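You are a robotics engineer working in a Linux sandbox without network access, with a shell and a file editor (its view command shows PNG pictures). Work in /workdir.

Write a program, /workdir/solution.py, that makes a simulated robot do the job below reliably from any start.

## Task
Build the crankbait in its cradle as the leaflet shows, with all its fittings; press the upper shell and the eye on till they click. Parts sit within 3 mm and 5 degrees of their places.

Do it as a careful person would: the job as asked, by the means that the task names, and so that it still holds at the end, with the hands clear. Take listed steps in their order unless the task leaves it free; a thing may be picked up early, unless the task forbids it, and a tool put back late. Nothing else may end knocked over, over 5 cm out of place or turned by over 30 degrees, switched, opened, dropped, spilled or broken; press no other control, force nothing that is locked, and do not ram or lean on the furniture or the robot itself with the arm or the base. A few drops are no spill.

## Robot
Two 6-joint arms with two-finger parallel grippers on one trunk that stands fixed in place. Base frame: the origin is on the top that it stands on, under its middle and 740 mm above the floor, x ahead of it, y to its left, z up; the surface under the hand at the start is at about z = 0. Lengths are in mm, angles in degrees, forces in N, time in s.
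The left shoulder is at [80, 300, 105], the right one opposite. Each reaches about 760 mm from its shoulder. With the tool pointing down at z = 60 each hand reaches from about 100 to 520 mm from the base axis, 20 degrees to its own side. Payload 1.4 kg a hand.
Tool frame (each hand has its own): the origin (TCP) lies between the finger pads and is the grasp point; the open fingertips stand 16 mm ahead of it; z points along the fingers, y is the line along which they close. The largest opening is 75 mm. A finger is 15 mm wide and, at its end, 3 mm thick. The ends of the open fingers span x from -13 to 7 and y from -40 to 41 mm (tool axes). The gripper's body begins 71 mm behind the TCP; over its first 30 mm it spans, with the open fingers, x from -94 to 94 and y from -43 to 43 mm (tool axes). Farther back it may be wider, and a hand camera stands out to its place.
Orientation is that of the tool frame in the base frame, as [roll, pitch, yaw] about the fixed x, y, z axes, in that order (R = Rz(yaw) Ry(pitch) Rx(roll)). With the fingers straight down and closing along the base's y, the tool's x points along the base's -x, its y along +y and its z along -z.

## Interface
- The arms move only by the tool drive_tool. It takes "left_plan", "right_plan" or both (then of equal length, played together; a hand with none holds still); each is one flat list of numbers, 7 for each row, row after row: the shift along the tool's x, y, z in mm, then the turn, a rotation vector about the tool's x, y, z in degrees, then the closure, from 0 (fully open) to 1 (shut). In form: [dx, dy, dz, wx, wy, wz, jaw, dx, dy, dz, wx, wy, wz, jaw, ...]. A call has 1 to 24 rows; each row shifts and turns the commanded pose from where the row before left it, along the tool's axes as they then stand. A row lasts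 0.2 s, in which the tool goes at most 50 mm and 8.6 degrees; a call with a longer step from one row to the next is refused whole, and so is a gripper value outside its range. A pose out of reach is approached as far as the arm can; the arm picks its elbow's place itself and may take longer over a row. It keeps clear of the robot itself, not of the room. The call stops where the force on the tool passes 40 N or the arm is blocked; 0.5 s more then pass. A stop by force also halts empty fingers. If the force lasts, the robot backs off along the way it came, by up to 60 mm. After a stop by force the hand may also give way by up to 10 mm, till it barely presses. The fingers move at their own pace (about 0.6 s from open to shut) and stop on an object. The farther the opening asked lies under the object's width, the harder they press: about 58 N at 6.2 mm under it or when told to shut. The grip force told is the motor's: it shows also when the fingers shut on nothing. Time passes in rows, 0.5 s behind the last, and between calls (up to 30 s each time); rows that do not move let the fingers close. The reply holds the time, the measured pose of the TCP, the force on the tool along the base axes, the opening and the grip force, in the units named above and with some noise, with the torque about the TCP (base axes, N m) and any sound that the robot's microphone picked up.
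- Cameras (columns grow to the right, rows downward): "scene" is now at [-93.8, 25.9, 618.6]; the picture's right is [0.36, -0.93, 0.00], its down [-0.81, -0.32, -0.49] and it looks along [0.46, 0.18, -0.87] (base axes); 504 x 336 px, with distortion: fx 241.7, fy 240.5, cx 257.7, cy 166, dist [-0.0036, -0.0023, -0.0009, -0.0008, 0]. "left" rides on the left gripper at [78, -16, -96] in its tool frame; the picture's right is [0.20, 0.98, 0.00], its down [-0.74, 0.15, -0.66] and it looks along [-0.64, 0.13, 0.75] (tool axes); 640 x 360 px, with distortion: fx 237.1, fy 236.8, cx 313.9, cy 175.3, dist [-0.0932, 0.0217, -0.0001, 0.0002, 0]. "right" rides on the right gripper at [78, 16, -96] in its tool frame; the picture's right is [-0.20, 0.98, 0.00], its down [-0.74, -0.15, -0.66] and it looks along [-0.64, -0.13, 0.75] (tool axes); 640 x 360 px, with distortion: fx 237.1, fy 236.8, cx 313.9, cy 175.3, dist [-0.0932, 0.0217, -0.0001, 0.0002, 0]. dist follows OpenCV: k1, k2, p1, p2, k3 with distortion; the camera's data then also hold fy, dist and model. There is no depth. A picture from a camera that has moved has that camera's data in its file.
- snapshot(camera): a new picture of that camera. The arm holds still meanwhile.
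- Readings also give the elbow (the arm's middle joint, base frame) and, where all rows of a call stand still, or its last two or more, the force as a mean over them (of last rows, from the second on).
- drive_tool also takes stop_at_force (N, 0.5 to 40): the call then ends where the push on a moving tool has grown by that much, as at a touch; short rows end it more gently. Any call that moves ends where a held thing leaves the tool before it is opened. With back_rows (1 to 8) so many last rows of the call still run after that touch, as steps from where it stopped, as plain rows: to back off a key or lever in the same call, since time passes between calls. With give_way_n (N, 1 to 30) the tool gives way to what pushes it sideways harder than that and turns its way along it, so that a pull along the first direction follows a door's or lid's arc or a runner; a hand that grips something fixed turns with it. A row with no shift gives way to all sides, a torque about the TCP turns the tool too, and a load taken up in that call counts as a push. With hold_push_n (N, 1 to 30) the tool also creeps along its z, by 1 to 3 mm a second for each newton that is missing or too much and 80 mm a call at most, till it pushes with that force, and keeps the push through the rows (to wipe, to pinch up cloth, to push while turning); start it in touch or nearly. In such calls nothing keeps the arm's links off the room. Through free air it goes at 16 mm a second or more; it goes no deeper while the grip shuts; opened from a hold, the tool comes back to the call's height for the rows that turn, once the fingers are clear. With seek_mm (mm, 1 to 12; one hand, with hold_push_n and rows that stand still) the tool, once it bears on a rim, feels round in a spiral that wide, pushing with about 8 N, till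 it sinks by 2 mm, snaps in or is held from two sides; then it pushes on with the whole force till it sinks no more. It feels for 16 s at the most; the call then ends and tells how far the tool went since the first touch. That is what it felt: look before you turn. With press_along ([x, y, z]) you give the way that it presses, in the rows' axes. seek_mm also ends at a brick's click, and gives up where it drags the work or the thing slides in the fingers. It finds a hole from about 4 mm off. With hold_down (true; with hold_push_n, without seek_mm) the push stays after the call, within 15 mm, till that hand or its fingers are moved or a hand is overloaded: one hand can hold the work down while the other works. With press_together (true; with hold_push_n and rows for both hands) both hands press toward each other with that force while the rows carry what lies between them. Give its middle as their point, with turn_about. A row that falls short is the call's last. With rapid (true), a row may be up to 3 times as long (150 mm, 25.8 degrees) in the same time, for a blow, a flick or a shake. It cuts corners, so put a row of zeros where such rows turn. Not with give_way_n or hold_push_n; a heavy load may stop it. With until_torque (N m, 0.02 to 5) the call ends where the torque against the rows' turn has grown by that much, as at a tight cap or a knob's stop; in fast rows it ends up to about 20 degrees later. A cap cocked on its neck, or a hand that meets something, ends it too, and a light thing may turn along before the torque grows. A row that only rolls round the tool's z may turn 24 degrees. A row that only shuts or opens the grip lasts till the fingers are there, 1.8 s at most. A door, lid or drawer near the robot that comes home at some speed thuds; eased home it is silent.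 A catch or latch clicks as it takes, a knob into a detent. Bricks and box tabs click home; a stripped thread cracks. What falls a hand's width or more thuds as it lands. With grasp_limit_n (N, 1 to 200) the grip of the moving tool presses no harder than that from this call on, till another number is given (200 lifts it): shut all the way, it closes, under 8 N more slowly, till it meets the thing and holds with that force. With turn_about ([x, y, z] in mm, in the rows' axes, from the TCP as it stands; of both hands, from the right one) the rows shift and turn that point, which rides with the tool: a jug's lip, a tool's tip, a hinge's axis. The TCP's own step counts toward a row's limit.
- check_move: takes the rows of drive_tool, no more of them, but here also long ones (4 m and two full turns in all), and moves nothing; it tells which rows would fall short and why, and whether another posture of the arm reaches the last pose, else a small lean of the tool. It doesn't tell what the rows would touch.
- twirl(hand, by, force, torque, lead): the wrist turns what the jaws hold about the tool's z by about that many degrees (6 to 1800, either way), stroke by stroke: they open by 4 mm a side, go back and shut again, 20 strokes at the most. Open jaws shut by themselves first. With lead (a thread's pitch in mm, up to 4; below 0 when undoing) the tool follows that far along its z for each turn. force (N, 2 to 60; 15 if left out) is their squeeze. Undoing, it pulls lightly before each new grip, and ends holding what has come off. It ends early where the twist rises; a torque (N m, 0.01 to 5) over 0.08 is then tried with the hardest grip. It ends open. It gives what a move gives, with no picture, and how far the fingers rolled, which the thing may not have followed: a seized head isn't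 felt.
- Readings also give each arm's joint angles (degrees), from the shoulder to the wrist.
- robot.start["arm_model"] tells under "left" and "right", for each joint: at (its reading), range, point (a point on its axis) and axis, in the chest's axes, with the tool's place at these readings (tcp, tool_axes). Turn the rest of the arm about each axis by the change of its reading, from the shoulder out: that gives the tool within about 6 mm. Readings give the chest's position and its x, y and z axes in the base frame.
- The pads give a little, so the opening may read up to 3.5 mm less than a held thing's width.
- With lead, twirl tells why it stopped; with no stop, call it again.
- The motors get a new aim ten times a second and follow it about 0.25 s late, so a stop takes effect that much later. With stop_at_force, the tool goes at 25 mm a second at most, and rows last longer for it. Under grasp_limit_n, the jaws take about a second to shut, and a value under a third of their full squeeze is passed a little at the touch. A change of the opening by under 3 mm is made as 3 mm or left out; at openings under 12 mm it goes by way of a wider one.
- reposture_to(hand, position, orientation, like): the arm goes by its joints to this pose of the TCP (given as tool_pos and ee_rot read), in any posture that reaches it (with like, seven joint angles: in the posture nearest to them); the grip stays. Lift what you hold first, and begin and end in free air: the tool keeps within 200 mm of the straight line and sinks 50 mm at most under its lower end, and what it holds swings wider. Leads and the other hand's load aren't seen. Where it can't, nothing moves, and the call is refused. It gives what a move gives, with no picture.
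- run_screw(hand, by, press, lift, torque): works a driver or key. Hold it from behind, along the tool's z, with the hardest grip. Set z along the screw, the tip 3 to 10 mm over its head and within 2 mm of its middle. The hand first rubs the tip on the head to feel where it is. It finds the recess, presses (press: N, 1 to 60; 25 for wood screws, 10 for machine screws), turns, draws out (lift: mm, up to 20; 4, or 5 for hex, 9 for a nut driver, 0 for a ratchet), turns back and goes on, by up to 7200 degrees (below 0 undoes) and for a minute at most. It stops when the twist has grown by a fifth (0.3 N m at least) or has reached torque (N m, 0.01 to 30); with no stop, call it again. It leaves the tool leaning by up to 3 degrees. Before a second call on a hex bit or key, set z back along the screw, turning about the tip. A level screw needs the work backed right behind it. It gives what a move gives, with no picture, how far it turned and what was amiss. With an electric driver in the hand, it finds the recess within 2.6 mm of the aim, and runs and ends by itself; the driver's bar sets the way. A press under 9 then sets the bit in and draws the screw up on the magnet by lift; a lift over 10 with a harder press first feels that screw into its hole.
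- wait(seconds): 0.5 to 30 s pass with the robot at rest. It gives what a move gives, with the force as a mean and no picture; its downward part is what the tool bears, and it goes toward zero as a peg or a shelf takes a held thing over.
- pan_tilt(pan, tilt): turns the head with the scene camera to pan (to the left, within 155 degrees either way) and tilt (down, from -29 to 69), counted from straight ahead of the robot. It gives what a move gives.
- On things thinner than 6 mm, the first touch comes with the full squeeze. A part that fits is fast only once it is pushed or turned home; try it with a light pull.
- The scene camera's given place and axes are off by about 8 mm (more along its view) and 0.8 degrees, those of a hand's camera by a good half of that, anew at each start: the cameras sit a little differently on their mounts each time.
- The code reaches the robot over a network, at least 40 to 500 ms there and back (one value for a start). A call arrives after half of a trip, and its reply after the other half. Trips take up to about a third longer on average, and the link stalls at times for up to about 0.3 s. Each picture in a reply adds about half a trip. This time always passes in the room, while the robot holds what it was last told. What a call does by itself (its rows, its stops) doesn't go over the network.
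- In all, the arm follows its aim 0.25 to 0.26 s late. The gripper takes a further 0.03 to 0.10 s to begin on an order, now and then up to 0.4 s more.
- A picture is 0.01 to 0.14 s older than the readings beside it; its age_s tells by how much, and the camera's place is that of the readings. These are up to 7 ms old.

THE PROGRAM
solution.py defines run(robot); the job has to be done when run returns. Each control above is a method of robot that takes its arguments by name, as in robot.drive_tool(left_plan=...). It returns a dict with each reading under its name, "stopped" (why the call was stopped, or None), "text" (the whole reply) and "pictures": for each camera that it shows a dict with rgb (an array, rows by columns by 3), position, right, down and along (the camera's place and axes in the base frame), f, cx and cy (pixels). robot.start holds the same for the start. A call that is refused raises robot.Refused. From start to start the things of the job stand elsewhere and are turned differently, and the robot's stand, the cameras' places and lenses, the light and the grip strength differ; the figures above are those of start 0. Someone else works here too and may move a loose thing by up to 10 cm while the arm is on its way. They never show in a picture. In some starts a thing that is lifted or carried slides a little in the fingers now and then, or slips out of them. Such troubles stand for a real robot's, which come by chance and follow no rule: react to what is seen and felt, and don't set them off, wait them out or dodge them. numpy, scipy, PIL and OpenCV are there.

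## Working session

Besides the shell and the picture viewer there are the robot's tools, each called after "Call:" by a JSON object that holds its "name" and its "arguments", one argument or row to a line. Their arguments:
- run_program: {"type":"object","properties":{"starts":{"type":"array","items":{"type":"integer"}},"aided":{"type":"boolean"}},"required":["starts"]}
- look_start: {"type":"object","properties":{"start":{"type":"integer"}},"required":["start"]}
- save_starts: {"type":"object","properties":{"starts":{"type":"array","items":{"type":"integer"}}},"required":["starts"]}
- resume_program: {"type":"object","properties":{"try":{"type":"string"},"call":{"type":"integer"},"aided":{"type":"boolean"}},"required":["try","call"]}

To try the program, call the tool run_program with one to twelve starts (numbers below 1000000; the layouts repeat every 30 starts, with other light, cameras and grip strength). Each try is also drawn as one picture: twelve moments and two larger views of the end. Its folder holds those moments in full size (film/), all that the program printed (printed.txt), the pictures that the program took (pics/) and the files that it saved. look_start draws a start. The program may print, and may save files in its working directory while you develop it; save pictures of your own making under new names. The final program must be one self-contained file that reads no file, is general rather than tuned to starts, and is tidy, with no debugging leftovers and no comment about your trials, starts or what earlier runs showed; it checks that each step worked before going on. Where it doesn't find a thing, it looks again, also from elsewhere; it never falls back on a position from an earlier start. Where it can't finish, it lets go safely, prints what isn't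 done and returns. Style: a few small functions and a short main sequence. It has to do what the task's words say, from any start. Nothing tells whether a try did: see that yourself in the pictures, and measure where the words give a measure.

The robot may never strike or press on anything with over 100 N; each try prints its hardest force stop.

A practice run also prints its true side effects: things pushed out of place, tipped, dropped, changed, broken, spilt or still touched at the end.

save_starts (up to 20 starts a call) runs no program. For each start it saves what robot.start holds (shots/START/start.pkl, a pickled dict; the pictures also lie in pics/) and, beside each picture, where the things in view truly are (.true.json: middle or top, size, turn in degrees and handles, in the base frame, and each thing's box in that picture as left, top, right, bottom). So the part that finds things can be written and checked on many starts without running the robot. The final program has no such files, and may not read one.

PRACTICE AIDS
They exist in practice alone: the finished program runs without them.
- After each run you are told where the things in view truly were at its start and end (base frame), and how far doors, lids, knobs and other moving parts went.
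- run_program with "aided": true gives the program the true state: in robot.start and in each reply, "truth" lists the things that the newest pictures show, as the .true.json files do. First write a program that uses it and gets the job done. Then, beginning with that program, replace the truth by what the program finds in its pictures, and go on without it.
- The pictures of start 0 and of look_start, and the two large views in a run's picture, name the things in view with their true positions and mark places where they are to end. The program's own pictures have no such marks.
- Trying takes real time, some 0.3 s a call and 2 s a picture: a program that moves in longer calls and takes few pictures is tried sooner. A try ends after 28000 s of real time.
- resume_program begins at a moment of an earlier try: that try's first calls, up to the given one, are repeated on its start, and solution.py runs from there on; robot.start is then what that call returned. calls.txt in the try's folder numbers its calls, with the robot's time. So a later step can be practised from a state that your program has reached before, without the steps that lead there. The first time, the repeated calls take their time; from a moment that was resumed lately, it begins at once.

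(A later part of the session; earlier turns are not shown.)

```bash
cd /workdir && cat src/c_models.py src/g_bench.py src/a_geo.py
```

```text
# ---------------------------------------------------------------- the things

ANY, LIGHTER, DARKER = (0, 0, 0), (1, 1, 1), (-1, -1, -1)
# A colour is a range of log(red / green) and of log(blue / green), both counted from the mat's.
MAT, WOOD = [(-.08, .075), (-.09, .06)], [(.3, .56), (-.36, -.02)]
GREY, CREAM, GREEN = [(.13, .28), (.1, .25)], [(.15, .3), (-.05, .09)], [(-.6, .5), (-1.6, -.38)]
BRASS, YELLOW = [(.1, .8), (-2, -.45)], [(.2, .65), (-2.5, -.5)]
ORANGE, RED = [(.5, 1.4), (-1.4, .05)], [(.75, 2), (-.22, .3)]
COLOURS = [[(-9., 9.), (-9., 9.)], MAT, WOOD, GREY, CREAM, GREEN, BRASS, YELLOW, ORANGE, RED]
FLANK = np.array([(-80, 3), (-77, 8), (-70, 14.5), (-58, 21), (-42, 25.5), (-25, 27), (-5, 26.5),
                  (17, 23.6), (38, 19.6), (58, 15.2), (80, 10)])
OUTLINE = np.vstack([FLANK * (1, -1), FLANK[::-1]])
POCKETS = [(-30, 2, 7.6), (-7, 2, 7.6), (15, 4, 6.1), (36, 3, 6.1)]
RECESSES = [(-19, -16.9), (24, -12.4)]
SLIT = at(-52.4, -9.3, 0, 225)
SOCKET = (-60.5, 4)


def half_width(x):
    return np.interp(x, *FLANK.T)


def belly(x0, x1):
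    return [(x, -half_width(x)) for x in (x0, *(x for x in FLANK[:, 0] if x0 < x < x1), x1)]


def lower_shell():
    """Origin in the middle of the flat face; x toward the tail, the belly at -y."""
    rim = [(-80, 3), *belly(-80, -63.5)], [*belly(-60.5, -21.5)]
    for (x, y), end in zip(RECESSES, (21.5, 80)):
        rim[1].extend((x + u, y + v) for u, v in [(-2.5, -3.5), (-8.5, -3.5), (-8.5, 3.5),
                                                  (8.5, 3.5), (8.5, -3.5), (2.5, -3.5)])
        rim[1].extend(belly(x + 2.5, end))
    tail = [(80, 3.5), (71.5, 3.5), (71.5, 7), (64.5, 7)]
    rim[1].extend([*np.array(tail) * (1, -1), *tail[::-1], *FLANK[::-1]])
    slit = moved(SLIT, level([(11, -1.75), (0, -1.75), (0, 1.75), (11, 1.75)], 0))
    lines = [level(r, 0) for r in rim] + [slit] + [closed(circle(*p)[::-1], 0) for p in POCKETS]
    pegs = [prism(circle(x, y, 2.5, 8), 0, 5) for x, y in [(-48, 11), (54, 0)]]
    return Shape(CREAM, [prism(OUTLINE, -14, 0), *pegs], lines=[(line, (-.6, -.6, -1)) for line in lines], gap=1.5)


def upper_shell():
    """Origin in the middle of the flat face, which lies downward."""
    body = np.vstack([prism(OUTLINE, 0, 7.6), level(OUTLINE * (.996, .972), 11.5), level(OUTLINE * (.96, .885), 14)])
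    lines = [(closed(circle(*SOCKET, 6.5, 24), 14), (-.5, 1, -.5))]
    for x in -28 + 18.1 * np.arange(6):
        y = .8 * half_width(x)
        lines += [(level([(x + 3, -6), (x + 1.9, 0), (x + 1.9 + .098 * y, y)], 14), (.3, 1, 0)),
                  (level([(x - 1 - .156 * y, y), (x - 1, 0), (x + 1.1, -6)], 14), (.3, 1, 0))]
    return Shape(GREEN, [body], ANY, lines, gap=2)


def cradle():
    """Origin on the table under the shell's middle."""
    pins = [prism(circle(x, y, 4, 12), 10, 18) for x, y in
            [(-84.5, 0), (-40, 30.5), (-40, -30.5), (48, 22.2), (48, -22.2)]]
    lines = [(closed(box(-112, 135.5, -49, 49), 10), (-1, 0, -.6)), (closed(OUTLINE, 10), ANY)]
    return Shape(GREY, [*pins, prism(box(80.7, 111, -5, 5), 10, 21)], LIGHTER, lines, 2.5,
                 [prism(box(-113, 137, -50, 50), 0, 10)])


def board():
    """The board of the fittings; origin on the table under its middle."""
    rings = [prism(circle(x, 70, radius, 24), 12.3, 16.4)
             for x, radius in [(-68, 12), (-22, 12), (24, 10.5), (68, 10.5)]]
    slab = prism(box(-90, 90, -100, 100), 0, 12)
    rails, peg = prism(box(-67, -37, 0, 12), 12, 18), prism(circle(45, 10, 4), 12, 18)
    rim = closed(box(-89.5, 89.5, -99.5, 99.5), 11.7), (-1, 0, 0)
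    return Shape(WOOD, rings, (1, .5, 0), [rim], 2.5, [slab, rails, peg])


def hanger():
    """Origin under the middle of the T head, the ring toward -y. The head's colour tells it from an empty recess."""
    turns = np.radians(np.linspace(-19, -341, 18))
    ring = np.c_[6.1 * np.sin(turns), 6.1 * np.cos(turns) - 17.5]
    rim = [*ring, (2, -3), (8, -3), (8, 3), (-8, 3), (-8, -3), (-2, -3)]
    solids = [prism(p, 0, 2.5) for p in (box(-8, 8, -3, 3), box(-2, 2, -13, 0), ring)]
    lines = closed(rim, 2.5), closed(circle(0, -17.5, 3.5)[::-1], 2.5)
    shape, sunk = (Shape(GREY, solids, lines=[(line, ANY) for line in lines], gap=.7) for _ in range(2))
    shape.least, shape.sure, shape.mirror, shape.sunk = 80, .56, True, sunk
    sunk.least, sunk.inner = 80, level(circle(0, 0, 1.2) * (5, 1), 2.5)
    return shape


def fin():
    """Origin under the front of the T head; the blade lies toward +x."""
    blades = [[(17, -side), (17, 8 * side), (45, 22 * side), (59, 22 * side), (49, 0)] for side in (1, -1)]
    return Shape(RED, [prism(p, 0, 3) for p in (box(0, 6, -6.5, 6.5), box(1, 18, -3, 3), *blades)], (-.7, 1, 0))


def lip():
    """Stands on edge; origin in the middle of the tab's end, the blade toward +x."""
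    half = np.array([(15.3, 10.8), (21, 14), (40, 14), (46, 9.8), (48, 0)])
    plates = box(0, 17, -10.8, 10.8), [*half, *half * (1, -1)]
    creases = [(np.array([(x, -1.1, z * side), (x, 1.1, z * side)]), ANY)
               for x, z in [(0, 10.8), *half[1:]] for side in (1, -1)]
    return Shape(ORANGE, [prism(p, -1.4, 1.4)[:, [0, 2, 1]] for p in plates], (-1, 1.2, -.3), 2 * creases)


def eye():
    body = lathe((5.5, 0), (5.9, 1.2), (6, 4.5), (5.7, 7), (4.3, 8))
    pupil, back = (closed(circle(0, 0, 3.3), 8), (1, 1, 0)), (closed(circle(0, 0, 5.5), 0), ANY)
    shape, loose = (Shape(YELLOW, [body], (-.2, -.5, 1), [pupil, back], gap=.7) for _ in range(2))
    shape.loose, loose.least = loose, 88
    return shape


def slug(radius, sides):
    """A slug's body, what shows of it in its pocket, and its ends; origin in the middle of its foot."""
    rim, top = circle(0, 0, radius - 1.13, sides), [(radius, 19), (radius - 1, 20)]
    body, sunk = lathe((radius - 1, 0), (radius, 1), *top), lathe((radius + .6, 10.5), *top)
    return [body], [sunk], [closed(rim, 20), closed(rim[::-1], 0)]


def weight():
    body, sunk, ends = slug(6.9, 24)
    shape = Shape(GREY, body, LIGHTER, [(end, (-.5, -.5, -1)) for end in ends], .8)
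    shape.loose, shape.sunk = Steel(GREY, body, DARKER, gap=.8), Shape(GREY, sunk, LIGHTER, gap=.8)
    return shape


def rattle():
    (body, sunk, ends), tint = slug(5.5, 64), (-.25, 0, 1)
    shape, loose = (Brass(BRASS, body, tint, gap=.8, ends=ends) for _ in range(2))
    shape.loose, shape.sunk, loose.least = loose, Shape(BRASS, sunk, tint, gap=.8), 60
    return shape


def fingers(opening):
    """The two fingers, in the tool frame."""
    cuts = [(16, 7, -4.5, 0, 0, 2.8), (-9, 6.4, -27, .8, 1.2, 7.7), (-30, 6.5, -47, 1.6, 2.4, 16.2)]
    solids = []
    for side in (1, -1):
        rings = [[(x, side * (opening / 2 + y), z) for x, y in [(near, a), (near, thick), (far, b), (far, b + 2)]]
                 for z, near, far, a, b, thick in cuts]
        solids += [rings[0] + rings[1], rings[1] + rings[2]]
    return Shape(None, solids, LIGHTER, gap=1.5)


def palm(opening):
    """What of the hand lies behind the fingertips and may stand in a picture."""
    cuts = [(-29, 7, -47, 16.5), (-55, 7, -60, 28), (-75, -4, -60, 28)]
    roots = [[(x, side * (opening / 2 + y), z) for z, near, far, thick in cuts
              for x, y in [(near, 0), (near, thick), (far, 1), (far, 8)]] for side in (1, -1)]
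    return Shape(None, [*roots, prism(box(-94, -6, -50, 50), -130, -59)])


LOWER, UPPER, CRADLE, BOARD = lower_shell(), upper_shell(), cradle(), board()
RINGS = Shape(None, BOARD.solids, LIGHTER, gap=2)
WEIGHT, RATTLE, HANGER, FIN, LIP, EYE = weight(), rattle(), hanger(), fin(), lip(), eye()


# ---------------------------------------------------------------- what is known of the table

CORNER, CELLS = np.array([-150, -750]), np.array([900, 1600])


def cells(points):
    k = np.clip((points[..., :2] - CORNER + .5).astype(int), 0, CELLS - 1)
    return k[..., 0], k[..., 1]


def heap(heights, solid):
    """Raises a height map to the top of a convex solid."""
    faces = np.unique(ConvexHull(solid).equations.round(5), axis=0)
    (x0, y0, _), (x1, y1, _) = np.floor(solid.min(0)), np.ceil(solid.max(0))
    grid = np.mgrid[x0:x1 + 1, y0:y1 + 1].reshape(2, -1).T
    meet = (.5 - grid @ faces[:, :2].T - faces[:, 3]) / (faces[:, 2] + 1e-7)
    top, bottom = meet[:, faces[:, 2] >= 0].min(1), meet[:, faces[:, 2] < 0].max(1)
    k = cells(grid[top > bottom])
    heights[k] = np.maximum(heights[k], top[top > bottom] - .5)


class Bench:
    """The arms, and the things on the table as far as they are known."""

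    def __init__(self, robot):
        self.robot, self.errors = robot, Errors()
        self.arms = [Arm(robot, side, self.errors) for side in ('left', 'right')]
        self.cradle, self.board = Thing('cradle', CRADLE), Thing('board', BOARD)
        self.parts = leaflet(self.cradle)
        self.things = [self.cradle, self.board, *self.parts]
        self.clutter, self.boards, self.bumps = None, None, np.full(CELLS, -1, np.float32)
        self.pictures, self.explained, self.surveyed = [], False, False

    @property
    def clicks(self):
        return sum(arm.clicks for arm in self.arms)

    def snapped(self, part):
        """Whether a part that has to be pressed on has clicked since it was taken up."""
        return bool(part.spots and part.grip) and self.clicks > part.clicks

    @property
    def oriented(self):
        """Whether the last look showed the cradle or a shell in it."""
        return any(thing.seen for thing in self.things if thing is not self.board)

    def known(self):
        return [thing for thing in self.things if thing.known]

    def covered(self, thing):
        """Whether a thing is the lower shell, with the upper one on it or just over it."""
        return thing.shape is LOWER and any(other.shape is UPPER and norm(other.middle - thing.middle) < 40
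                                            for other in self.known())

    def solid(self, things=None, but=None):
        """A height map of these things, or of all that are known to lie on the table."""
        heights = np.full(CELLS, -1, np.float32)
        for thing in self.things if things is None else things:
            if thing.known and not thing.held and (but is None or but not in (thing, thing.anchor)):
                for solid in thing.shape.solids + thing.shape.supports:
                    heap(heights, moved(thing.T, solid))
        return heights

    def ground(self, but=None):
        """Two height maps: what a hand must not touch, and what it had better keep off."""
        heights = np.maximum(self.solid(but=but), self.bumps)
        return np.maximum([grown(heights, 1), grown(heights, 5) + 3], self.clutter)

    def floor(self, part):
        """A height map of what a part may lie on."""
        shells = [other for other in self.parts if other.shell and other.placed]
        heights = self.solid([self.cradle, self.board, *shells], part)
        return np.maximum(heights, 12 * self.boards.repeat(2, 0).repeat(2, 1))

    def mark(self, thing, T):
        """Makes a level thing a landmark."""
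        thing.anchor, thing.offset = Mark(self.errors, T), at(z=T[2, 3])

    def stage(self, picture, arm):
        """Tells a picture where its camera truly stood, and what may hide things in it."""
        picture.camera = arm.T @ arm.mount
        picture.screens = [(shape(arm.opening), arm.T, 1) for shape in (fingers, palm)]
        picture.screens += [(thing.shape, thing.T, -1 if thing.shell else .5) for thing in self.known()]

    def sight(self, arm, picture, thing):
        """Learns from how a landmark shows; false if it does not show."""
        self.errors.cov[thing.anchor.slots, thing.anchor.slots] += (.05, .05, .02) if thing in self.parts else .005
        if norm(thing.T[:3, 3] - picture.eye) > 520 or len(picture.edges(thing.shape, thing.T)[0]) < 70:
            return False
        loose = spread(10, 10, 10, 4, 4, 4)
        found = locate(picture, thing.shape, [thing.T], loose, 6)
        if found.score < .6:
            found = locate(picture, thing.shape, [thing.T @ turn(z=yaw) for yaw in range(-8, 9, 2)], loose, 36)
        if found.score < .55 or found.count < 60:
            return False
        shown = inv(found.T) @ picture.camera
        return self.errors.learn(lambda: unstep(shown @ inv(arm.T @ arm.mount) @ thing.T),
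                                 np.r_[arm.slots, thing.anchor.slots],
                                 3 * found.cov + spread(.1, .1, .1, .1, .1, .05))

    def look(self, arm):
        """Takes a picture with a hand's camera and sets the arm's errors by the landmarks in it."""
        picture = arm.snapshot()
        for thing in self.things:
            thing.seen = False
            if isinstance(thing.anchor, Mark) and not self.covered(thing):
                self.stage(picture, arm)
                thing.seen = self.sight(arm, picture, thing)
        self.stage(picture, arm)
        return picture
"""Builds the crankbait in its cradle, in the order of the leaflet.

Every thing is found by fitting its drawn shape to the edges in a hand camera's
picture. The arms are steered by those fits, since their own readings are off by
more than the half millimetre of play that the fittings have.
Lengths are in mm, angles in degrees; poses are 4 x 4 matrices.
"""
import contextlib
import functools
import itertools

import cv2
import numpy as np
from scipy.linalg import block_diag
from scipy.ndimage import gaussian_filter1d
from scipy.spatial import ConvexHull
from scipy.spatial.transform import Rotation

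norm = np.linalg.norm
UP = np.array([0., 0., 1.])


class Trouble(Exception):
    """A step did not work."""


# ---------------------------------------------------------------- poses

def step(v):
    """The pose made of a shift v[:3] and a rotation vector v[3:]."""
    T = np.eye(4)
    T[:3, :3] = cv2.Rodrigues(np.radians(np.array(v[3:], float)))[0]
    T[:3, 3] = v[:3]
    return T


def unstep(T):
    return np.r_[T[:3, 3], Rotation.from_matrix(T[:3, :3]).as_rotvec(degrees=True)]


def at(x=0., y=0., z=0., yaw=0.):
    return step([x, y, z, 0, 0, yaw])


def turn(x=0., y=0., z=0.):
    return step([0, 0, 0, x, y, z])


def frame(axes, origin):
    u, _, vt = np.linalg.svd(np.array(axes, float).T)
    T = at(*origin)
    T[:3, :3] = u @ vt
    return T


def inv(T):
    R = np.eye(4)
    R[:3, :3] = T[:3, :3].T
    R[:3, 3] = -T[:3, 3] @ T[:3, :3]
    return R


def moved(T, points):
    return np.asarray(points, float) @ T[:3, :3].T + T[:3, 3]


def unit(v):
    return v / (norm(v, axis=-1, keepdims=True) + 1e-12)


def yaw_of(T):
    return np.degrees(np.arctan2(T[1, 0], T[0, 0]))


def tilt_of(T):
    return np.degrees(np.arccos(np.clip(T[2, 2], -1, 1)))
```

```bash
cd /workdir && cat t43.py t44.py t45.py; cat lv.py; ls; ls tries 2>/dev/null | tail -30
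```

```text
import numpy as np
np.set_printoptions(precision=1,suppress=True)
E={181:dict(c=(360,-94,-21),lo=(349,-90,20,-21),h1=(322,-108,22,-20),h2=(364,-119,22,-21),lip=(274,-90,24,-154),fin=(437,-123,22,-20),up=(349,-90,31,-21)),
187:dict(c=(277,186,0),lo=(265,186,20,1),h1=(247,159,22,1),h2=(290,164,22,1),lip=(194,157,24,-134),fin=(360,188,22,2),up=(265,186,31,1),eye=(205,190,40,0)),
190:dict(c=(329,202,-169),h1=(354,234,22,-168),lip=(403,245,24,59),fin=(248,184,22,-167),up=(341,204,31,-168),eye=(400,213,40,0)),
191:dict(c=(336,149,0),lo=(325,150,20,0),h1=(306,123,22,0),h2=(349,127,22,0),lip=(253,120,24,-133),fin=(419,151,22,2),up=(325,150,31,0),eye=(265,154,40,0)),
193:dict(c=(292,168,-52),lo=(285,177,20,-51),h1=(252,174,22,-50),h2=(282,144,22,-50),lip=(218,214,24,175),fin=(345,104,22,-51),up=(285,177,31,-51),eye=(250,226,40,0)),
195:dict(c=(382,142,131),lo=(390,133,20,132),lip=(456,98,24,-5),fin=(327,203,22,132),up=(390,133,31,132),eye=(427,86,40,0)),
202:dict(c=(334,160,9),lo=(322,158,20,10),h1=(307,128,22,10),h2=(349,140,22,10),lip=(257,119,24,-126),fin=(415,174,22,10),up=(322,158,31,10),eye=(262,151,40,0)),
204:dict(c=(322,142,95),lo=(323,129,20,96),h1=(352,113,22,96),h2=(343,156,22,96),lip=(357,63,24,-39),fin=(314,223,22,95),up=(323,129,31,96)),
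205:dict(c=(353,109,-178),lo=(366,108,20,-179),h1=(384,136,22,-179),h2=(341,130,22,-178),lip=(436,140,24,52),fin=(271,105,22,-176),up=(366,108,31,-179),eye=(426,106,40,0)),
207:dict(c=(307,112,-22),lo=(296,118,20,-22),h1=(268,101,22,-22),h2=(309,88,22,-22),lip=(220,119,24,-157),fin=(383,82,22,-21),up=(296,118,31,-22),eye=(242,144,40,0)),
208:dict(c=(303,110,155),lo=(314,105,20,154),h1=(342,121,22,155),h2=(301,136,22,155),lip=(389,101,24,25),fin=(228,144,22,158),up=(314,105,31,155),eye=(366,75,40,0)),
210:dict(c=(301,139,-46),lo=(294,148,20,-46),h1=(261,143,22,-45),h2=(294,115,22,-46),lip=(224,179,24,-179),fin=(359,81,22,-44),up=(294,148,31,-46),eye=(255,194,40,0))}
def rel(p,o,yaw):
    a=np.radians(yaw); d=np.subtract(p[:2],o[:2]); return np.array([d@[np.cos(a),np.sin(a)],d@[-np.sin(a),np.cos(a)],(p[3]-yaw+180)%360-180])
for k in ('up','h1','h2','lip','fin','eye'):
    print(k,' '.join('%d:%s'%(s,str((rel(e[k],e['c'],e['c'][2]) if k=='up' else rel(e[k],e['up'],e['up'][3]))[:2 if k=='eye' else 3].round(1)).replace('  ',' ')) for s,e in E.items() if k in e))
from lv import *
np.set_printoptions(precision=1,suppress=True,linewidth=220,sign=' ')
def relt(e):
    g=lambda n:[t for t in e['truth'] if t['name']==n]
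    lip,lo,cr=g('diving lip'),g('lower lure shell'),g('lure cradle')
    if not(lip and lo): return None
    T=at(*lo[0]['centre'][:2],0,lo[0]['yaw'])@SLIT
    p=moved(inv(T),lip[0]['centre']); y=(lip[0]['yaw']-yaw_of(T)+90)%180-90
    return np.array([p[0]-24,p[1],y,lip[0]['tilt']])
rows=[]
for d in sorted(glob.glob('runs/02[6789]_start*')):
    try: L=load(d[5:])
    except Exception: continue
    looks=[e for e in L if e['kind']=='look']
    def last(f):
        for e in looks[::-1]:
            if f(e) and relt(e) is not None: return relt(e)
    a=last(lambda e:e['tag']=='lip' and 'hook_in' in e['where'])
    b=last(lambda e:e['tag']=='lip' and 'seated' in e['where'])
    c=last(lambda e:e['tag']=='upper shell' and 'line_up' in e['where'])
    u=last(lambda e:e['tag']=='upper shell' and 'seated' in e['where'])
    z=last(lambda e:e['tag']=='eye')
    if z is None or a is None: continue
    fl=[f for e in looks if e['tag']=='lip' and 'seated' in e['where'] for f in e['fits'] if f[0] and f[0][0]=='LIP']
    f=fl[-1]; R=inv(f[4])@f[1]; m=moved(R,LIP.middle)-LIP.middle+(1.2,0,0)
    S=lambda v:'%4.1f %4.1f %3.0f %2.0f'%tuple(v) if v is not None else ' '*16
    print('%-7s'%(d[5:8]+d[14:]),S(a),'|',S(b),'(%4.1f %4.1f %4.1f)'%(m[0],m[1],yaw_of(R)),'|',S(c),'|',S(u),'|',S(z))
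    rows.append((d,a,b,c,u,z))
pickle.dump(rows,open('liprows.pkl','wb'))
from lv import *
for run in sys.argv[1:]:
    L=load(run); last=None; on=False; clock=0; print(run)
    for e in L:
        if e['kind']=='drive_tool': clock=e['r']['clock']
        if e['kind']!='look': continue
        on|=e['tag']=='lip' and 'seated' in e['where']
        if not on: continue
        g=lambda n:[t for t in e['truth'] if t['name']==n]
        lip,lo,cr=g('diving lip'),g('lower lure shell'),g('lure cradle')
        if not(lip and lo): continue
        T=at(*lo[0]['centre'][:2],0,lo[0]['yaw'])@SLIT
        p=moved(inv(T),lip[0]['centre']); y=(lip[0]['yaw']-yaw_of(T)+90)%180-90
        s='lip %s y%d t%d  shell %s y%d t%d  -> %.1f %.1f %.0f'%([int(x) for x in lip[0]['centre']],lip[0]['yaw'],lip[0]['tilt'],[int(x) for x in lo[0]['centre']],lo[0]['yaw'],lo[0]['tilt'],p[0]-24,p[1],y)
        if s!=last: print('  #%d t%d %-11s %-24s'%(e['n'],clock,e['tag'],e['where'][:24]),s)
        last=s
"""lv.py run [first_call last_call] : list looks; with v: montage of crops about the fingertips; f: full frames"""
from dev import *
SH={'cradle':CRADLE,'board':BOARD,'lower':LOWER,'upper':UPPER,'weight':WEIGHT,'rattle':RATTLE,'hanger':HANGER,'lip':LIP,'fin':FIN,'eye':EYE}
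exec(open('x_truth.py').read()); WSUNK,RSUNK,WLOOSE,EYEL,RLOOSE=WEIGHT.sunk,RATTLE.sunk,WEIGHT.loose,EYE.loose,RATTLE.loose
def load(run):
    f=open(sorted(glob.glob(f'runs/{run}*/log.pkl'),key=len)[0],'rb'); L=[]
    try:
        while True: L.append(pickle.load(f))
    except (EOFError,pickle.UnpicklingError): pass
    return L[0] if isinstance(L[0],list) else L
def pic_of(e):
    p=Picture(dict(rgb=e['rgb'] if e['rgb'].ndim==3 else cv2.imdecode(e['rgb'],1),f=e['cal'][0][0],fy=e['cal'][0][1],cx=e['cal'][1][0],cy=e['cal'][1][1],dist=e['cal'][2],right=[1,0,0],down=[0,1,0],along=[0,0,1],position=[0,0,0]),e['camera'],e.get('cast',(0,0)))
    if 'cast' not in e:
        h=p.hues()[::3,::3]; m=within(h,[(-.5,-.1),(-.4,.1)])&(p.rgb[::3,::3,1]>40); p.cast=np.median(h[m],0); Picture.hues.cache_clear()
    p.screens=[(fingers(e['opening']),e['tool'],1),(palm(e['opening']),e['tool'],1)]+[(SH[k.split()[0]],T,-1 if 'shell' in k else .5) for k,T in e['T'].items()]
    return p
def truth_of(e,name,near):
    n=NAMES.get(name) or NAMES.get(name[:-2]); L=[t for t in e['truth'] if t['name']==n]
    return min(L,key=lambda t:norm(t['centre']-near)) if L else None
if __name__=='__main__':
    L=load(sys.argv[1]); a,b=int(sys.argv[2]),int(sys.argv[3]); mode=sys.argv[4] if len(sys.argv)>4 else ''; ims=[]
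    for e in L:
        if not a<=e['n']<=b: continue
        if e['kind']=='note': print('  >>',e['text']); continue
        if e['kind']!='look':
            if 'c' in mode and e['kind']!='snapshot':
                r=e['r']; side='left' if 'left_plan' in e['kw'] or e['kw'].get('hand')=='left' else 'right'; print('     #%d'%e['n'],e['kind'],side,len(e['kw'].get(side+'_plan',[]))//7,'t',r['clock'],r[side+'_tool_pos'],'F',r[side+'_contact_force'],'open',r[side+'_opening'],r[side+'_grasp_force'],r['stopped'] or '')
            continue
        fits=[f for f in e['fits'] if f[0] and {'EYEL':'EYE','WLOOSE':'WEIGHT','WSUNK':'WEIGHT','RSUNK':'RATTLE','RLOOSE':'RATTLE'}.get(f[0][0],f[0][0]).lower()==e['tag'].split(' ')[0]]; txt=''
        if fits:
            f=fits[-1]; t=truth_of(e,e['tag'],f[1][:3,3]); txt='fit %s y%.1f t%.1f s%.2f n%d'%(f[1][:3,3].round(1),yaw_of(f[1]),tilt_of(f[1]),f[2],f[3])
            if t: txt+=' true %s y%d t%d'%([int(x) for x in t['centre']],t['yaw'],t['tilt'])
        if 'q' not in mode: print('#%d'%e['n'],e['tag'],e['where'],e['side'][0],'tip',moved(e['tool'],[1,0,16]).round(1),'o%.1f F%.1f'%(e['opening'],e['push']),''.join(s[0] for s in e['seen']),txt)
        if 'v' in mode or 'f' in mode:
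            p=pic_of(e); last={}
            for f in e['fits']:
                if f[0] and f[2]>.2: last[f[0][0]]=f[1]
            items=[(globals()[k],T) for k,T in last.items()] if 'n' not in mode else []
            if 'f' in mode: im=draw(p,items,1)
            else:
                c=p.pixels(fits[-1][1][:3,3]) if fits and 'p' in mode else p.pixels(moved(e['tool'],[0,0,22])); im=draw(p,items,1 if 'w' in mode else 2,(c,*((400,280) if 'w' in mode else (200,140))),.8)
            cv2.putText(im,'%d %s'%(e['n'],e['where'].split('<')[0]),(3,14),0,.5,(0,255,255),1); ims.append(im)
    if ims:
        if os.path.exists('v/a.png'): os.remove('v/a.png')
        mont(ims,'v/a.png',2 if 'f' in mode else 4 if len(ims)>6 else 3)
ba.py
bad.pkl
base0.py
base1.py
body.pkl
c1.py
c2.py
c3.py
c4.py
chk.py
cradle.pkl
dev.py
ds.pkl
ds.py
dv.py
e1.py
e13a.py
e13b.py
e13c.py
e13d.py
e14.py
e2.py
e3.py
e30.py
e31.py
e4.py
e5.py
e6.py
e7.py
e8.py
ed.py
eyes.pkl
eyes_ud.pkl
f1.py
f2.py
f3.py
fin.pkl
geo.py
h1.py
hooks.pkl
hseat.pkl
hv.py
iv.py
jv.py
k1.py
k2.py
k3.py
k4.py
k5.py
k6.py
k7.py
k8.py
k9.py
kin.py
kk.py
kv.py
ld.py
lipheld.pkl
liprows.pkl
lower.pkl
lv.py
m1.py
m10.py
m11.py
m12.py
m2.py
m3.py
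m4.py
m5.py
m6.py
m6b.py
m7.py
m8.py
m8b.py
m9.py
mk.sh
mont.py
mv.py
near.pkl
o1.txt
o2.txt
obs.pkl
obs2.pkl
p1.py
p2.py
p2a.out
p3.py
pf.py
pics
q1.py
q10.py
q11.py
q12.py
q13.py
q14.py
q15.py
q16.py
q17.py
q18.py
q19.py
q2.py
q20.py
q21.py
q22.py
q23.py
q24.py
q25.py
q26.py
q27.py
q28.py
q3.py
q4.py
q5.py
q6.py
q7.py
q8.py
q9.py
r1.py
r2.py
r3.py
r4.py
r5.py
r6.py
r7.py
r8.py
rattles.pkl
rp.py
rq.py
runs
s1.py
s2.out
s2.py
s3.py
s4.py
s5.py
shots
sl.py
sm.py
sol_026.py
sol_027.py
sol_028.py
sol_029.py
sol_030.py
solution.py
src
src_025
src_026
src_027
src_028
src_029
src_030
src_ctx10
src_ctx11
src_ctx12
src_ctx5
src_ctx7
st.py
start0
t1.py
t10.py
t11.py
t12.py
t13.py
t14.py
t15.py
t16.py
t17.py
t18.py
t19.py
t2.py
t20.py
t21.py
t22.py
t23.py
t24.py
t25.py
t26.py
t27.py
t28.py
t29.py
t3.py
t3.txt
t30.py
t31.py
t32.py
t33.py
t34.py
t35.py
t36.py
t37.py
t38.py
t39.py
t4.py
t40.py
t41.py
t42.py
t43.py
t44.py
t45.py
t5.py
t6.py
t7.py
t8.py
t9.py
tab.py
tm.py
upper.pkl
v
w1.py
w2.py
w3.py
w4.py
w5.py
w6.py
w7.py
w8.py
x1.py
x2.py
x3.py
x4.py
x5.py
x6.py
x7.py
x8.py
x9.py
x_common.py
x_truth.py
```

```bash
cd /workdir && python t44.py; python t43.py; ls runs | grep 030; ls runs/030_start205 runs/030_start205/film; cat x8.py; cat sm.py; cat mk.sh
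```

```text
02634    1.0  0.8  -1  2 |  0.8 -0.6  -1  0 ( 0.2 -0.1 -0.9) | -0.1  0.4  -1  0 | -0.1  0.4  -1  0 |  2.2  1.2   5  0
02638    0.6 -0.2   0  1 |  0.6 -0.2   0  0 ( 0.7  0.4  0.3) |  0.7  1.2   1  0 |  1.4  0.5   1  0 |  0.8 -0.7  -3  0
02639    0.2 -0.1   0  1 |  0.2 -0.1   1  0 ( 0.0  0.6  0.7) |  0.5 -0.1   0  0 |  1.4  0.1   0  0 |  2.0  1.3   3  0
02644    1.0  0.3  -1  2 |  1.0  0.3  -1  0 ( 0.5  0.1 -0.7) |  1.9 -0.1  -1  0 |  1.9 -0.1   0  0 |  2.9 -0.5   0  0
02646    0.6  0.0   0  0 |  0.6  0.0   0  0 ( 0.1  0.6  0.1) | -0.6 -0.4   0  0 |  0.8 -0.6   0  0 |  0.0 -1.2   0  0
02648    0.7 -0.0   0  1 |  0.7 -0.0   0  0 ( 0.4  1.0  0.5) | -0.4 -0.2  -2  0 |  1.0 -0.8   0  0 |  1.9 -0.3   0  0
02652    1.3  0.2  -1  2 |  1.3  0.2  -1  0 ( 0.2  0.1 -1.1) |  1.6 -0.4   0  0 |  1.6 -0.4  -1  0 |  2.2 -1.2  -1  0
02666   -0.3 -0.9  -1  1 |  1.2  1.4   1  0 ( 0.1  1.4  1.4) |  3.6  0.4   0  0 |  4.2  1.6   2  0 |  4.2  0.6   2  0
02673   -0.0 -0.6  -1  1 | -0.0 -0.6  -1  0 ( 0.3  0.4 -1.1) |  2.0 -0.4   0  6 |  2.9  0.7   2  0 |  3.0 -0.3   1  0
02677    0.6  0.0   0  0 |  0.6  0.0   0  0 (-0.0  0.5 -0.3) |  0.8  1.4   1  0 |  2.6 -0.9   0  0 |  2.0 -0.2   0  0
02679   -0.2 -0.0  -1  4 | -0.2 -0.0  -1  0 ( 0.6 -0.1 -0.8) |  0.5 -0.5   0  0 |  0.5 -0.5   0  0 |  1.4 -0.8   0  0
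027102   0.4 -0.5  -2  1 |  0.4 -0.5  -2  0 ( 0.2 -0.2 -1.8) |  0.4 -0.5  -2  0 | -0.3  0.2  -1  0 |  2.3  0.6   2  0
027105   0.7  0.2   0  2 |  0.7  0.2   0  0 (-0.1  0.3  0.1) |  1.1 -1.0   0  0 |  0.7  0.2   1  0 |  0.7  0.2   1  0
027106   0.6  0.0   0  0 |  0.6  0.0   0  0 ( 0.3  0.3  0.2) | -0.0  0.8   1  0 |  0.6  0.0   1  0 |  1.4 -1.4  -1  0
027111   1.0  0.1  -2  2 |  1.7 -0.6  -1  0 ( 0.8  0.0 -1.2) |  0.3  0.8   0  0 |  0.3  0.8   0  0 |  0.3  0.8   1  0
027113   0.6 -0.2  -2  2 |  0.4  0.3   0  0 (-0.1  0.6  0.1) | -0.8 -0.2  -1  0 |  0.6 -0.2  -1  0 |  1.3 -0.9  -1  0
027115   0.7  1.2   0  0 |  0.7  1.2   0  0 (-0.1  0.0 -0.7) | -0.5  0.8   1  0 |  0.2  0.0   0  0 |  0.2  0.0   0  0
027117   0.9 -0.0  -1  1 | -0.0  0.4  -1  0 ( 0.4  0.3 -1.1) |  0.5 -0.9   0  0 |  1.0  0.3   0  0 |  2.5  1.1   2  0
027118   0.4  1.2   0  1 |  1.1  0.1   1  0 ( 0.7  0.0  0.5) | -0.9 -1.9  -4  0 |  1.0 -0.1  -1  0 |  0.4 -1.3  -3  0
027119   0.2 -0.1   0  1 |  0.0  0.9   0  0 (-0.0  0.7  0.2) |  0.6 -1.1  -1  0 |  1.4 -0.9   0  0 |  1.4 -0.9   0  0
02795    0.5  0.1   0  1 |  0.5  0.1   0  0 ( 0.0  0.3  0.1) | -0.1  0.3  -2  0 | -0.1  0.3  -2  0 | -0.1  0.3  -1  0
02797    0.4  0.3  -1  1 |  0.4  0.3   0  0 ( 0.1 -0.3 -0.5) |  0.5  1.7   1  0 |  0.5  1.7   1  0 | -0.3  1.0   2  0
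02798    0.6 -0.2   0  2 |  0.6 -0.2   0  0 ( 0.3  1.2  0.4) | -0.0  0.5   1  0 |  0.6 -0.2   1  0 |  0.8 -0.7   0  0
028120  -0.1  0.7   0  0 |  1.9 -0.3   0  0 ( 2.5 -0.4 -0.5) |  1.4 -0.5  -1  0 |  0.9  0.7   0  0 |  3.4  0.9   1  0
028121  -0.0  0.4   0  1 | -0.0  0.4  -1  0 (-0.2  0.1 -0.3) | -0.1  0.1  -1  0 |  0.8 -0.3  -1  0 | -0.6 -0.8   0  0
028122  -0.9  0.1   0  1 | -0.0 -1.0   0  0 ( 0.3 -0.4 -0.4) |  1.0 -0.6  -1  0 |  1.3  0.4   0  0 |  1.0 -0.6   0  0
028123   1.0  1.3   1  1 | -0.1 -0.7   0  0 ( 0.3  0.4 -0.0) | -0.2  0.7   0  0 |  1.3 -0.6   0  0 |  1.3 -0.6   0  0
028127   0.4  0.3  -1  0 |  0.4  0.3  -1  0 (-0.2 -0.4 -1.0) |  3.3  1.7   1  0 |  3.3  1.7   1  0 |  5.0  2.0   5  0
028130   0.2 -0.6  -1  1 | -0.4  0.7  -1  0 (-0.0 -0.2 -1.5) |  0.8  0.2  -2  0 |  1.9  0.5  -1  0 |  2.5 -0.3  -1  0
028132   0.5  0.9   0  0 |  0.5  0.9   0  0 ( 0.3  0.5 -0.6) | -0.7  0.5   0  0 |  0.7  0.4   0  0 |  1.1  0.1   3  0
028133  -0.0 -0.6  -1  1 | -0.0 -0.6  -1  0 ( 0.6  1.1 -0.6) |  1.9  0.6   1  0 |  1.9  0.6   1  0 |  1.9  0.6   1  0
028135  -0.3  0.1   0  1 |  0.7  0.2   0  0 ( 0.1  0.5  0.1) | -0.4  1.1   0  0 |  1.2  1.4   1  0 |  0.7 -0.8  -2  0
028144   0.7  0.4  -1  2 | -0.0 -0.3   0  0 ( 0.1  0.7 -0.2) |  0.3  0.6  -1  0 |  1.0 -0.2   0  0 |  1.5  1.0   1  0
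028146   0.4 -0.6  -2  2 |  0.4 -0.6  -1  0 ( 0.2  0.3 -0.5) |  1.0  0.2   0  0 |  2.6 -0.9   0  0 |  3.2  0.4   1  0
029127   0.4  0.3  -1  1 |  0.4  0.3  -1  0 (-0.3  0.4 -0.8) |  1.9  0.3   0  0 |  1.9  0.3   1  0 |  3.6  2.0   6  0
029131   0.3  0.8   0  2 |  1.1 -1.8  -4  0 ( 0.7 -1.5 -4.2) | -0.3 -0.4  -3  0 |  0.4 -1.1  -1  0 |  0.4 -1.1  -3  0
029154   0.8 -0.6  -2  4 |  1.6  0.0  -2  0 ( 0.6 -0.7 -2.2) | -0.9 -0.1  -2  0 |  0.5 -0.4  -2  0 |  2.2 -0.8   0  0
029156   0.3  0.3  -1  1 |  1.3  0.4  -1  0 ( 0.7 -0.7 -1.7) |  1.3  0.4  -1  0 |  1.3  0.4  -1  0 |  0.9  0.5   4  0
029159   0.2 -0.1  -1  1 |  0.2 -0.1   0  0 ( 0.4  0.5 -0.7) |  0.5 -0.1   0  0 |  1.4  0.1   0  0 |  1.4  0.1   0  0
029164   0.1  0.6  -2  2 | -0.3 -0.3  -1  0 ( 0.2 -0.6 -1.5) |  0.1  0.6  -1  0 |  0.1  0.6  -1  0 |  0.1  0.6  -1  0
029167  -0.2 -0.6   0  1 |  1.2 -0.8   0  0 ( 0.6 -0.5 -0.8) |  1.4  0.6   1  0 |  2.6 -0.9  -1  0 |  2.0 -0.2  -1  0
029168   0.2  0.9   0  1 |  0.2  0.9   0  0 ( 0.0  0.8  0.0) |  0.0 -1.1  -3  0 |  1.0 -0.8   0  0 |  0.1  1.0   0  0
029169   0.7 -0.3  -1  1 |  0.7 -0.3  -1  0 (-0.2  0.2 -0.6) | -0.8 -1.2  -2  0 |  0.7 -0.3  -1  0 |  1.3  0.9   1  0
029172   0.2 -0.2  -2  1 |  0.8 -1.0  -2  0 ( 0.3 -0.0 -1.2) | -0.4  0.7   0  0 |  0.2 -0.2   0  0 | -0.4  0.7   0  0
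029173   0.6 -0.2  -1  1 |  0.6 -0.2  -1  0 ( 0.3  0.5  0.1) | -0.0  0.5   0  0 | -0.0  0.5   0  0 |  0.6 -0.2   0  0
029179   0.7  1.1   0  2 |  0.2 -0.1  -1  0 ( 0.1 -0.2 -0.5) |  0.0  0.9   0  0 |  0.4 -1.1  -1  0 |  0.4 -1.1  -2  0
up 181:[-11.7 -0.2  0. ] 187:[-12.  0.  1.] 190:[-12.2  0.3  1. ] 191:[-11.  1.  0.] 193:[-11.4  0.  1. ] 195:[-12.  -0.1  1. ] 202:[-12.2 -0.1  1. ] 204:[-13.  0.1  1. ] 205:[-13.  1.5 -1. ] 207:[-12.4  1.4  0. ] 208:[-12.1 -0.1  0. ] 210:[-11.3  1.2  0. ]
h1 181:[-18.8 -26.5  1. ] 187:[-18.5 -26.7  0. ] 190:[-19. -26.6  0. ] 191:[-19. -27.  0.] 193:[-18.4 -27.5  1. ] 202:[-20. -26.9  0. ] 204:[-18.9 -27.2  0. ] 205:[-18.5 -27.7  0. ] 207:[-19.6 -26.3  0. ] 208:[-18.6 -26.3  0. ] 210:[-19.3 -27.2  1. ]
h2 181:[ 24.4 -21.7  0. ] 187:[ 24.6 -22.4  0. ] 191:[ 24. -23.  0.] 193:[ 23.8 -23.1  1. ] 202:[ 23.5 -22.4  0. ] 204:[ 24.8 -22.7  0. ] 205:[ 24.6 -22.4  1. ] 207:[ 23.3 -22.9  0. ] 208:[ 24.9 -22.6  0. ] 210:[ 23.7 -22.9  0. ]
lip 181:[ -70.  -26.9 -133. ] 187:[ -71.5 -27.8 -135. ] 190:[ -69.2 -27.2 -133. ] 191:[ -72. -30. -133.] 193:[ -70.9 -28.8 -134. ] 195:[ -70.2 -25.6 -137. ] 202:[ -70.8 -27.1 -136. ] 204:[ -69.2 -26.9 -135. ] 205:[ -70.5 -30.8 -129. ] 207:[ -70.8 -27.5 -135. ] 208:[ -69.7 -28.1 -130. ] 210:[ -70.9 -28.8 -133. ]
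fin 181:[94.  0.7 1. ] 187:[95.  0.3 1. ] 190:[95.1 0.2 1. ] 191:[94. 1. 2.] 193:[94.5 0.7 0. ] 195:[94.2 -0.  0. ] 202:[94.4 -0.4 0. ] 204:[94.4 -0.9 -1. ] 205:[95.  1.3 3. ] 207:[94.2 -0.8 1. ] 208:[94.4 1.  3. ] 210:[93.3 0.2 2. ]
eye 187:[-59.9  5. ] 190:[-59.6  3.5] 191:[-60.  4.] 193:[-60.1  3.6] 195:[-59.7  4. ] 202:[-60.3  3.5] 205:[-60.  3.] 207:[-59.8  3.9] 208:[-59.8  5.2] 210:[-60.2  3.9]
030_start181
030_start187
030_start190
030_start191
030_start193
030_start195
030_start202
030_start204
030_start205
030_start207
030_start208
030_start210
runs/030_start205:
calls.txt
film
film.png
pics
printed.txt
solution.py

runs/030_start205/film:
00_0s.png
01_34s.png
02_81s.png
03_114s.png
04_195s.png
05_251s.png
06_352s.png
07_441s.png
08_626s.png
09_778s.png
10_1023s.png
11_1121s.png
CAP=850
"""smoke test with a perfect kinematic robot and no pictures"""
exec(open('p2.py').read().split("if __name__")[0].replace('from dev import *',"exec(open('dev.py').read())"))
exec(open('src/z_main.py').read())
class Fake:
    Refused=type('Refused',(Exception,),{})
    def __init__(s,st):
        s.start=pickle.load(open(f'shots/{st}/start.pkl','rb')); s.T={}; s.o={'left':75,'right':75}; s.n=0; s.b=None; s.snap=False
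        for a in('left','right'):
            T=at(*s.start[a+'_tool_pos']); T[:3,:3]=Rotation.from_euler('xyz',s.start[a+'_ee_rot'],degrees=True).as_matrix(); s.T[a]=T
    def reply(s):
        r=dict(stopped=None,text='heard: snap' if s.snap else ''); s.snap=False; s.n+=1
        for a,arm in zip(('left','right'),s.b.arms):
            T=s.T[a]; r.update({a+'_tool_pos':T[:3,3],a+'_ee_rot':Rotation.from_matrix(T[:3,:3]).as_euler('xyz',degrees=True),a+'_opening':s.o[a],a+'_contact_force':[0,0,0],a+'_joint angles':np.insert(arm.links.solve(T)[0],2,0)})
        return r
    def drive_tool(s,**k):
        a='left' if 'left_plan' in k else 'right'; rows=np.reshape(k[a+'_plan'],(-1,7)); assert len(rows)<=24 and norm(rows[:,:3],axis=1).max()<50 and norm(rows[:,3:6],axis=1).max()<8.6
        for r in rows: s.T[a]=s.T[a]@step(r[:6])
        f=sys._getframe(1); names=[]
        while f: 
            names.append(f.f_code.co_name)
            if f.f_code.co_name=="pick": g=f.f_locals.get('grip')
            f=f.f_back
        if rows[-1,6]<1: s.o[a]=75*(1-rows[-1,6])
        elif 'set_jaws' in names: s.o[a]=g.width-1.2 if 'pick' in names else 0
        if 'press' in names and 'bear' in names: s.snap=rng.random()<.3
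        if 'bear' in names: s.T[a]=s.b.arms[a=='right'].links.pose(s.b.arms[a=='right'].solve(sys._getframe(2).f_locals['stages'][-1][0])[0]); s.fix=a
        r=s.reply()
        if 'bear' in names: r['stopped']='x'
        return r
    def reposture_to(s,hand,position,orientation,like):
        T=at(*position); T[:3,:3]=Rotation.from_euler('xyz',orientation,degrees=True).as_matrix(); print('rp%.1f'%norm(T[:3,3]-s.T[hand][:3,3]),end=' '); s.T[hand]=T; return s.reply()
rng=np.random.default_rng(0)
class Pic: pass
def look(b,arm):
    p=Pic(); p.eye=(arm.T@arm.mount)[:3,3]; p.arm=arm; b.cradle.seen=True; return p
Bench.look=look; in_socket=lambda *a: True; track=lambda b,a: b.look(a); refit=lambda *a: None; seated=lambda b,p: True
def find(b,p): p.put(at(z=max(0,-moved(p.T,p.shape.corners)[:,2].min()))@p.T); view(b,p.middle,150)
_w=work_in
def work_in(b,a,p,s): return _w(b,a,p,s) and rng.random()<.6
_adv=advance
def advance(b,p): print(p.name,end='; ',flush=True); _adv(b,p)
for st in map(int,sys.argv[1:]):
    R=Fake(st); b=Bench(R); R.b=b; set_truth(b,[t for v in layout(st).values() for t in v]); b.surveyed=True; b.arms[1].links.fence=max(FENCE,330-b.board.T[1,3])
    for p in b.parts:
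        p.flat=p.on_board is not None
        if not p.known: p.put(at(200,-20,0))
    assemble(b); withdraw(b); print('\n',st,R.n,'fence',b.arms[1].links.fence,'parked room',b.arms[1].links.room(PARKED,b.arms[1].links.pose(PARKED)),b.arms[1].links.pose(PARKED)[:3,3])
#!/bin/bash
# mk.sh exp.py : experiment build; mk.sh : final build
if [ -n "$1" ]; then cat src/[a-z]_*.py x_common.py "$@" > solution.py; else cat src/[a-z]_*.py > solution.py; fi
python3 -c "import ast;ast.parse(open('solution.py').read())"
python3 chk.py
```

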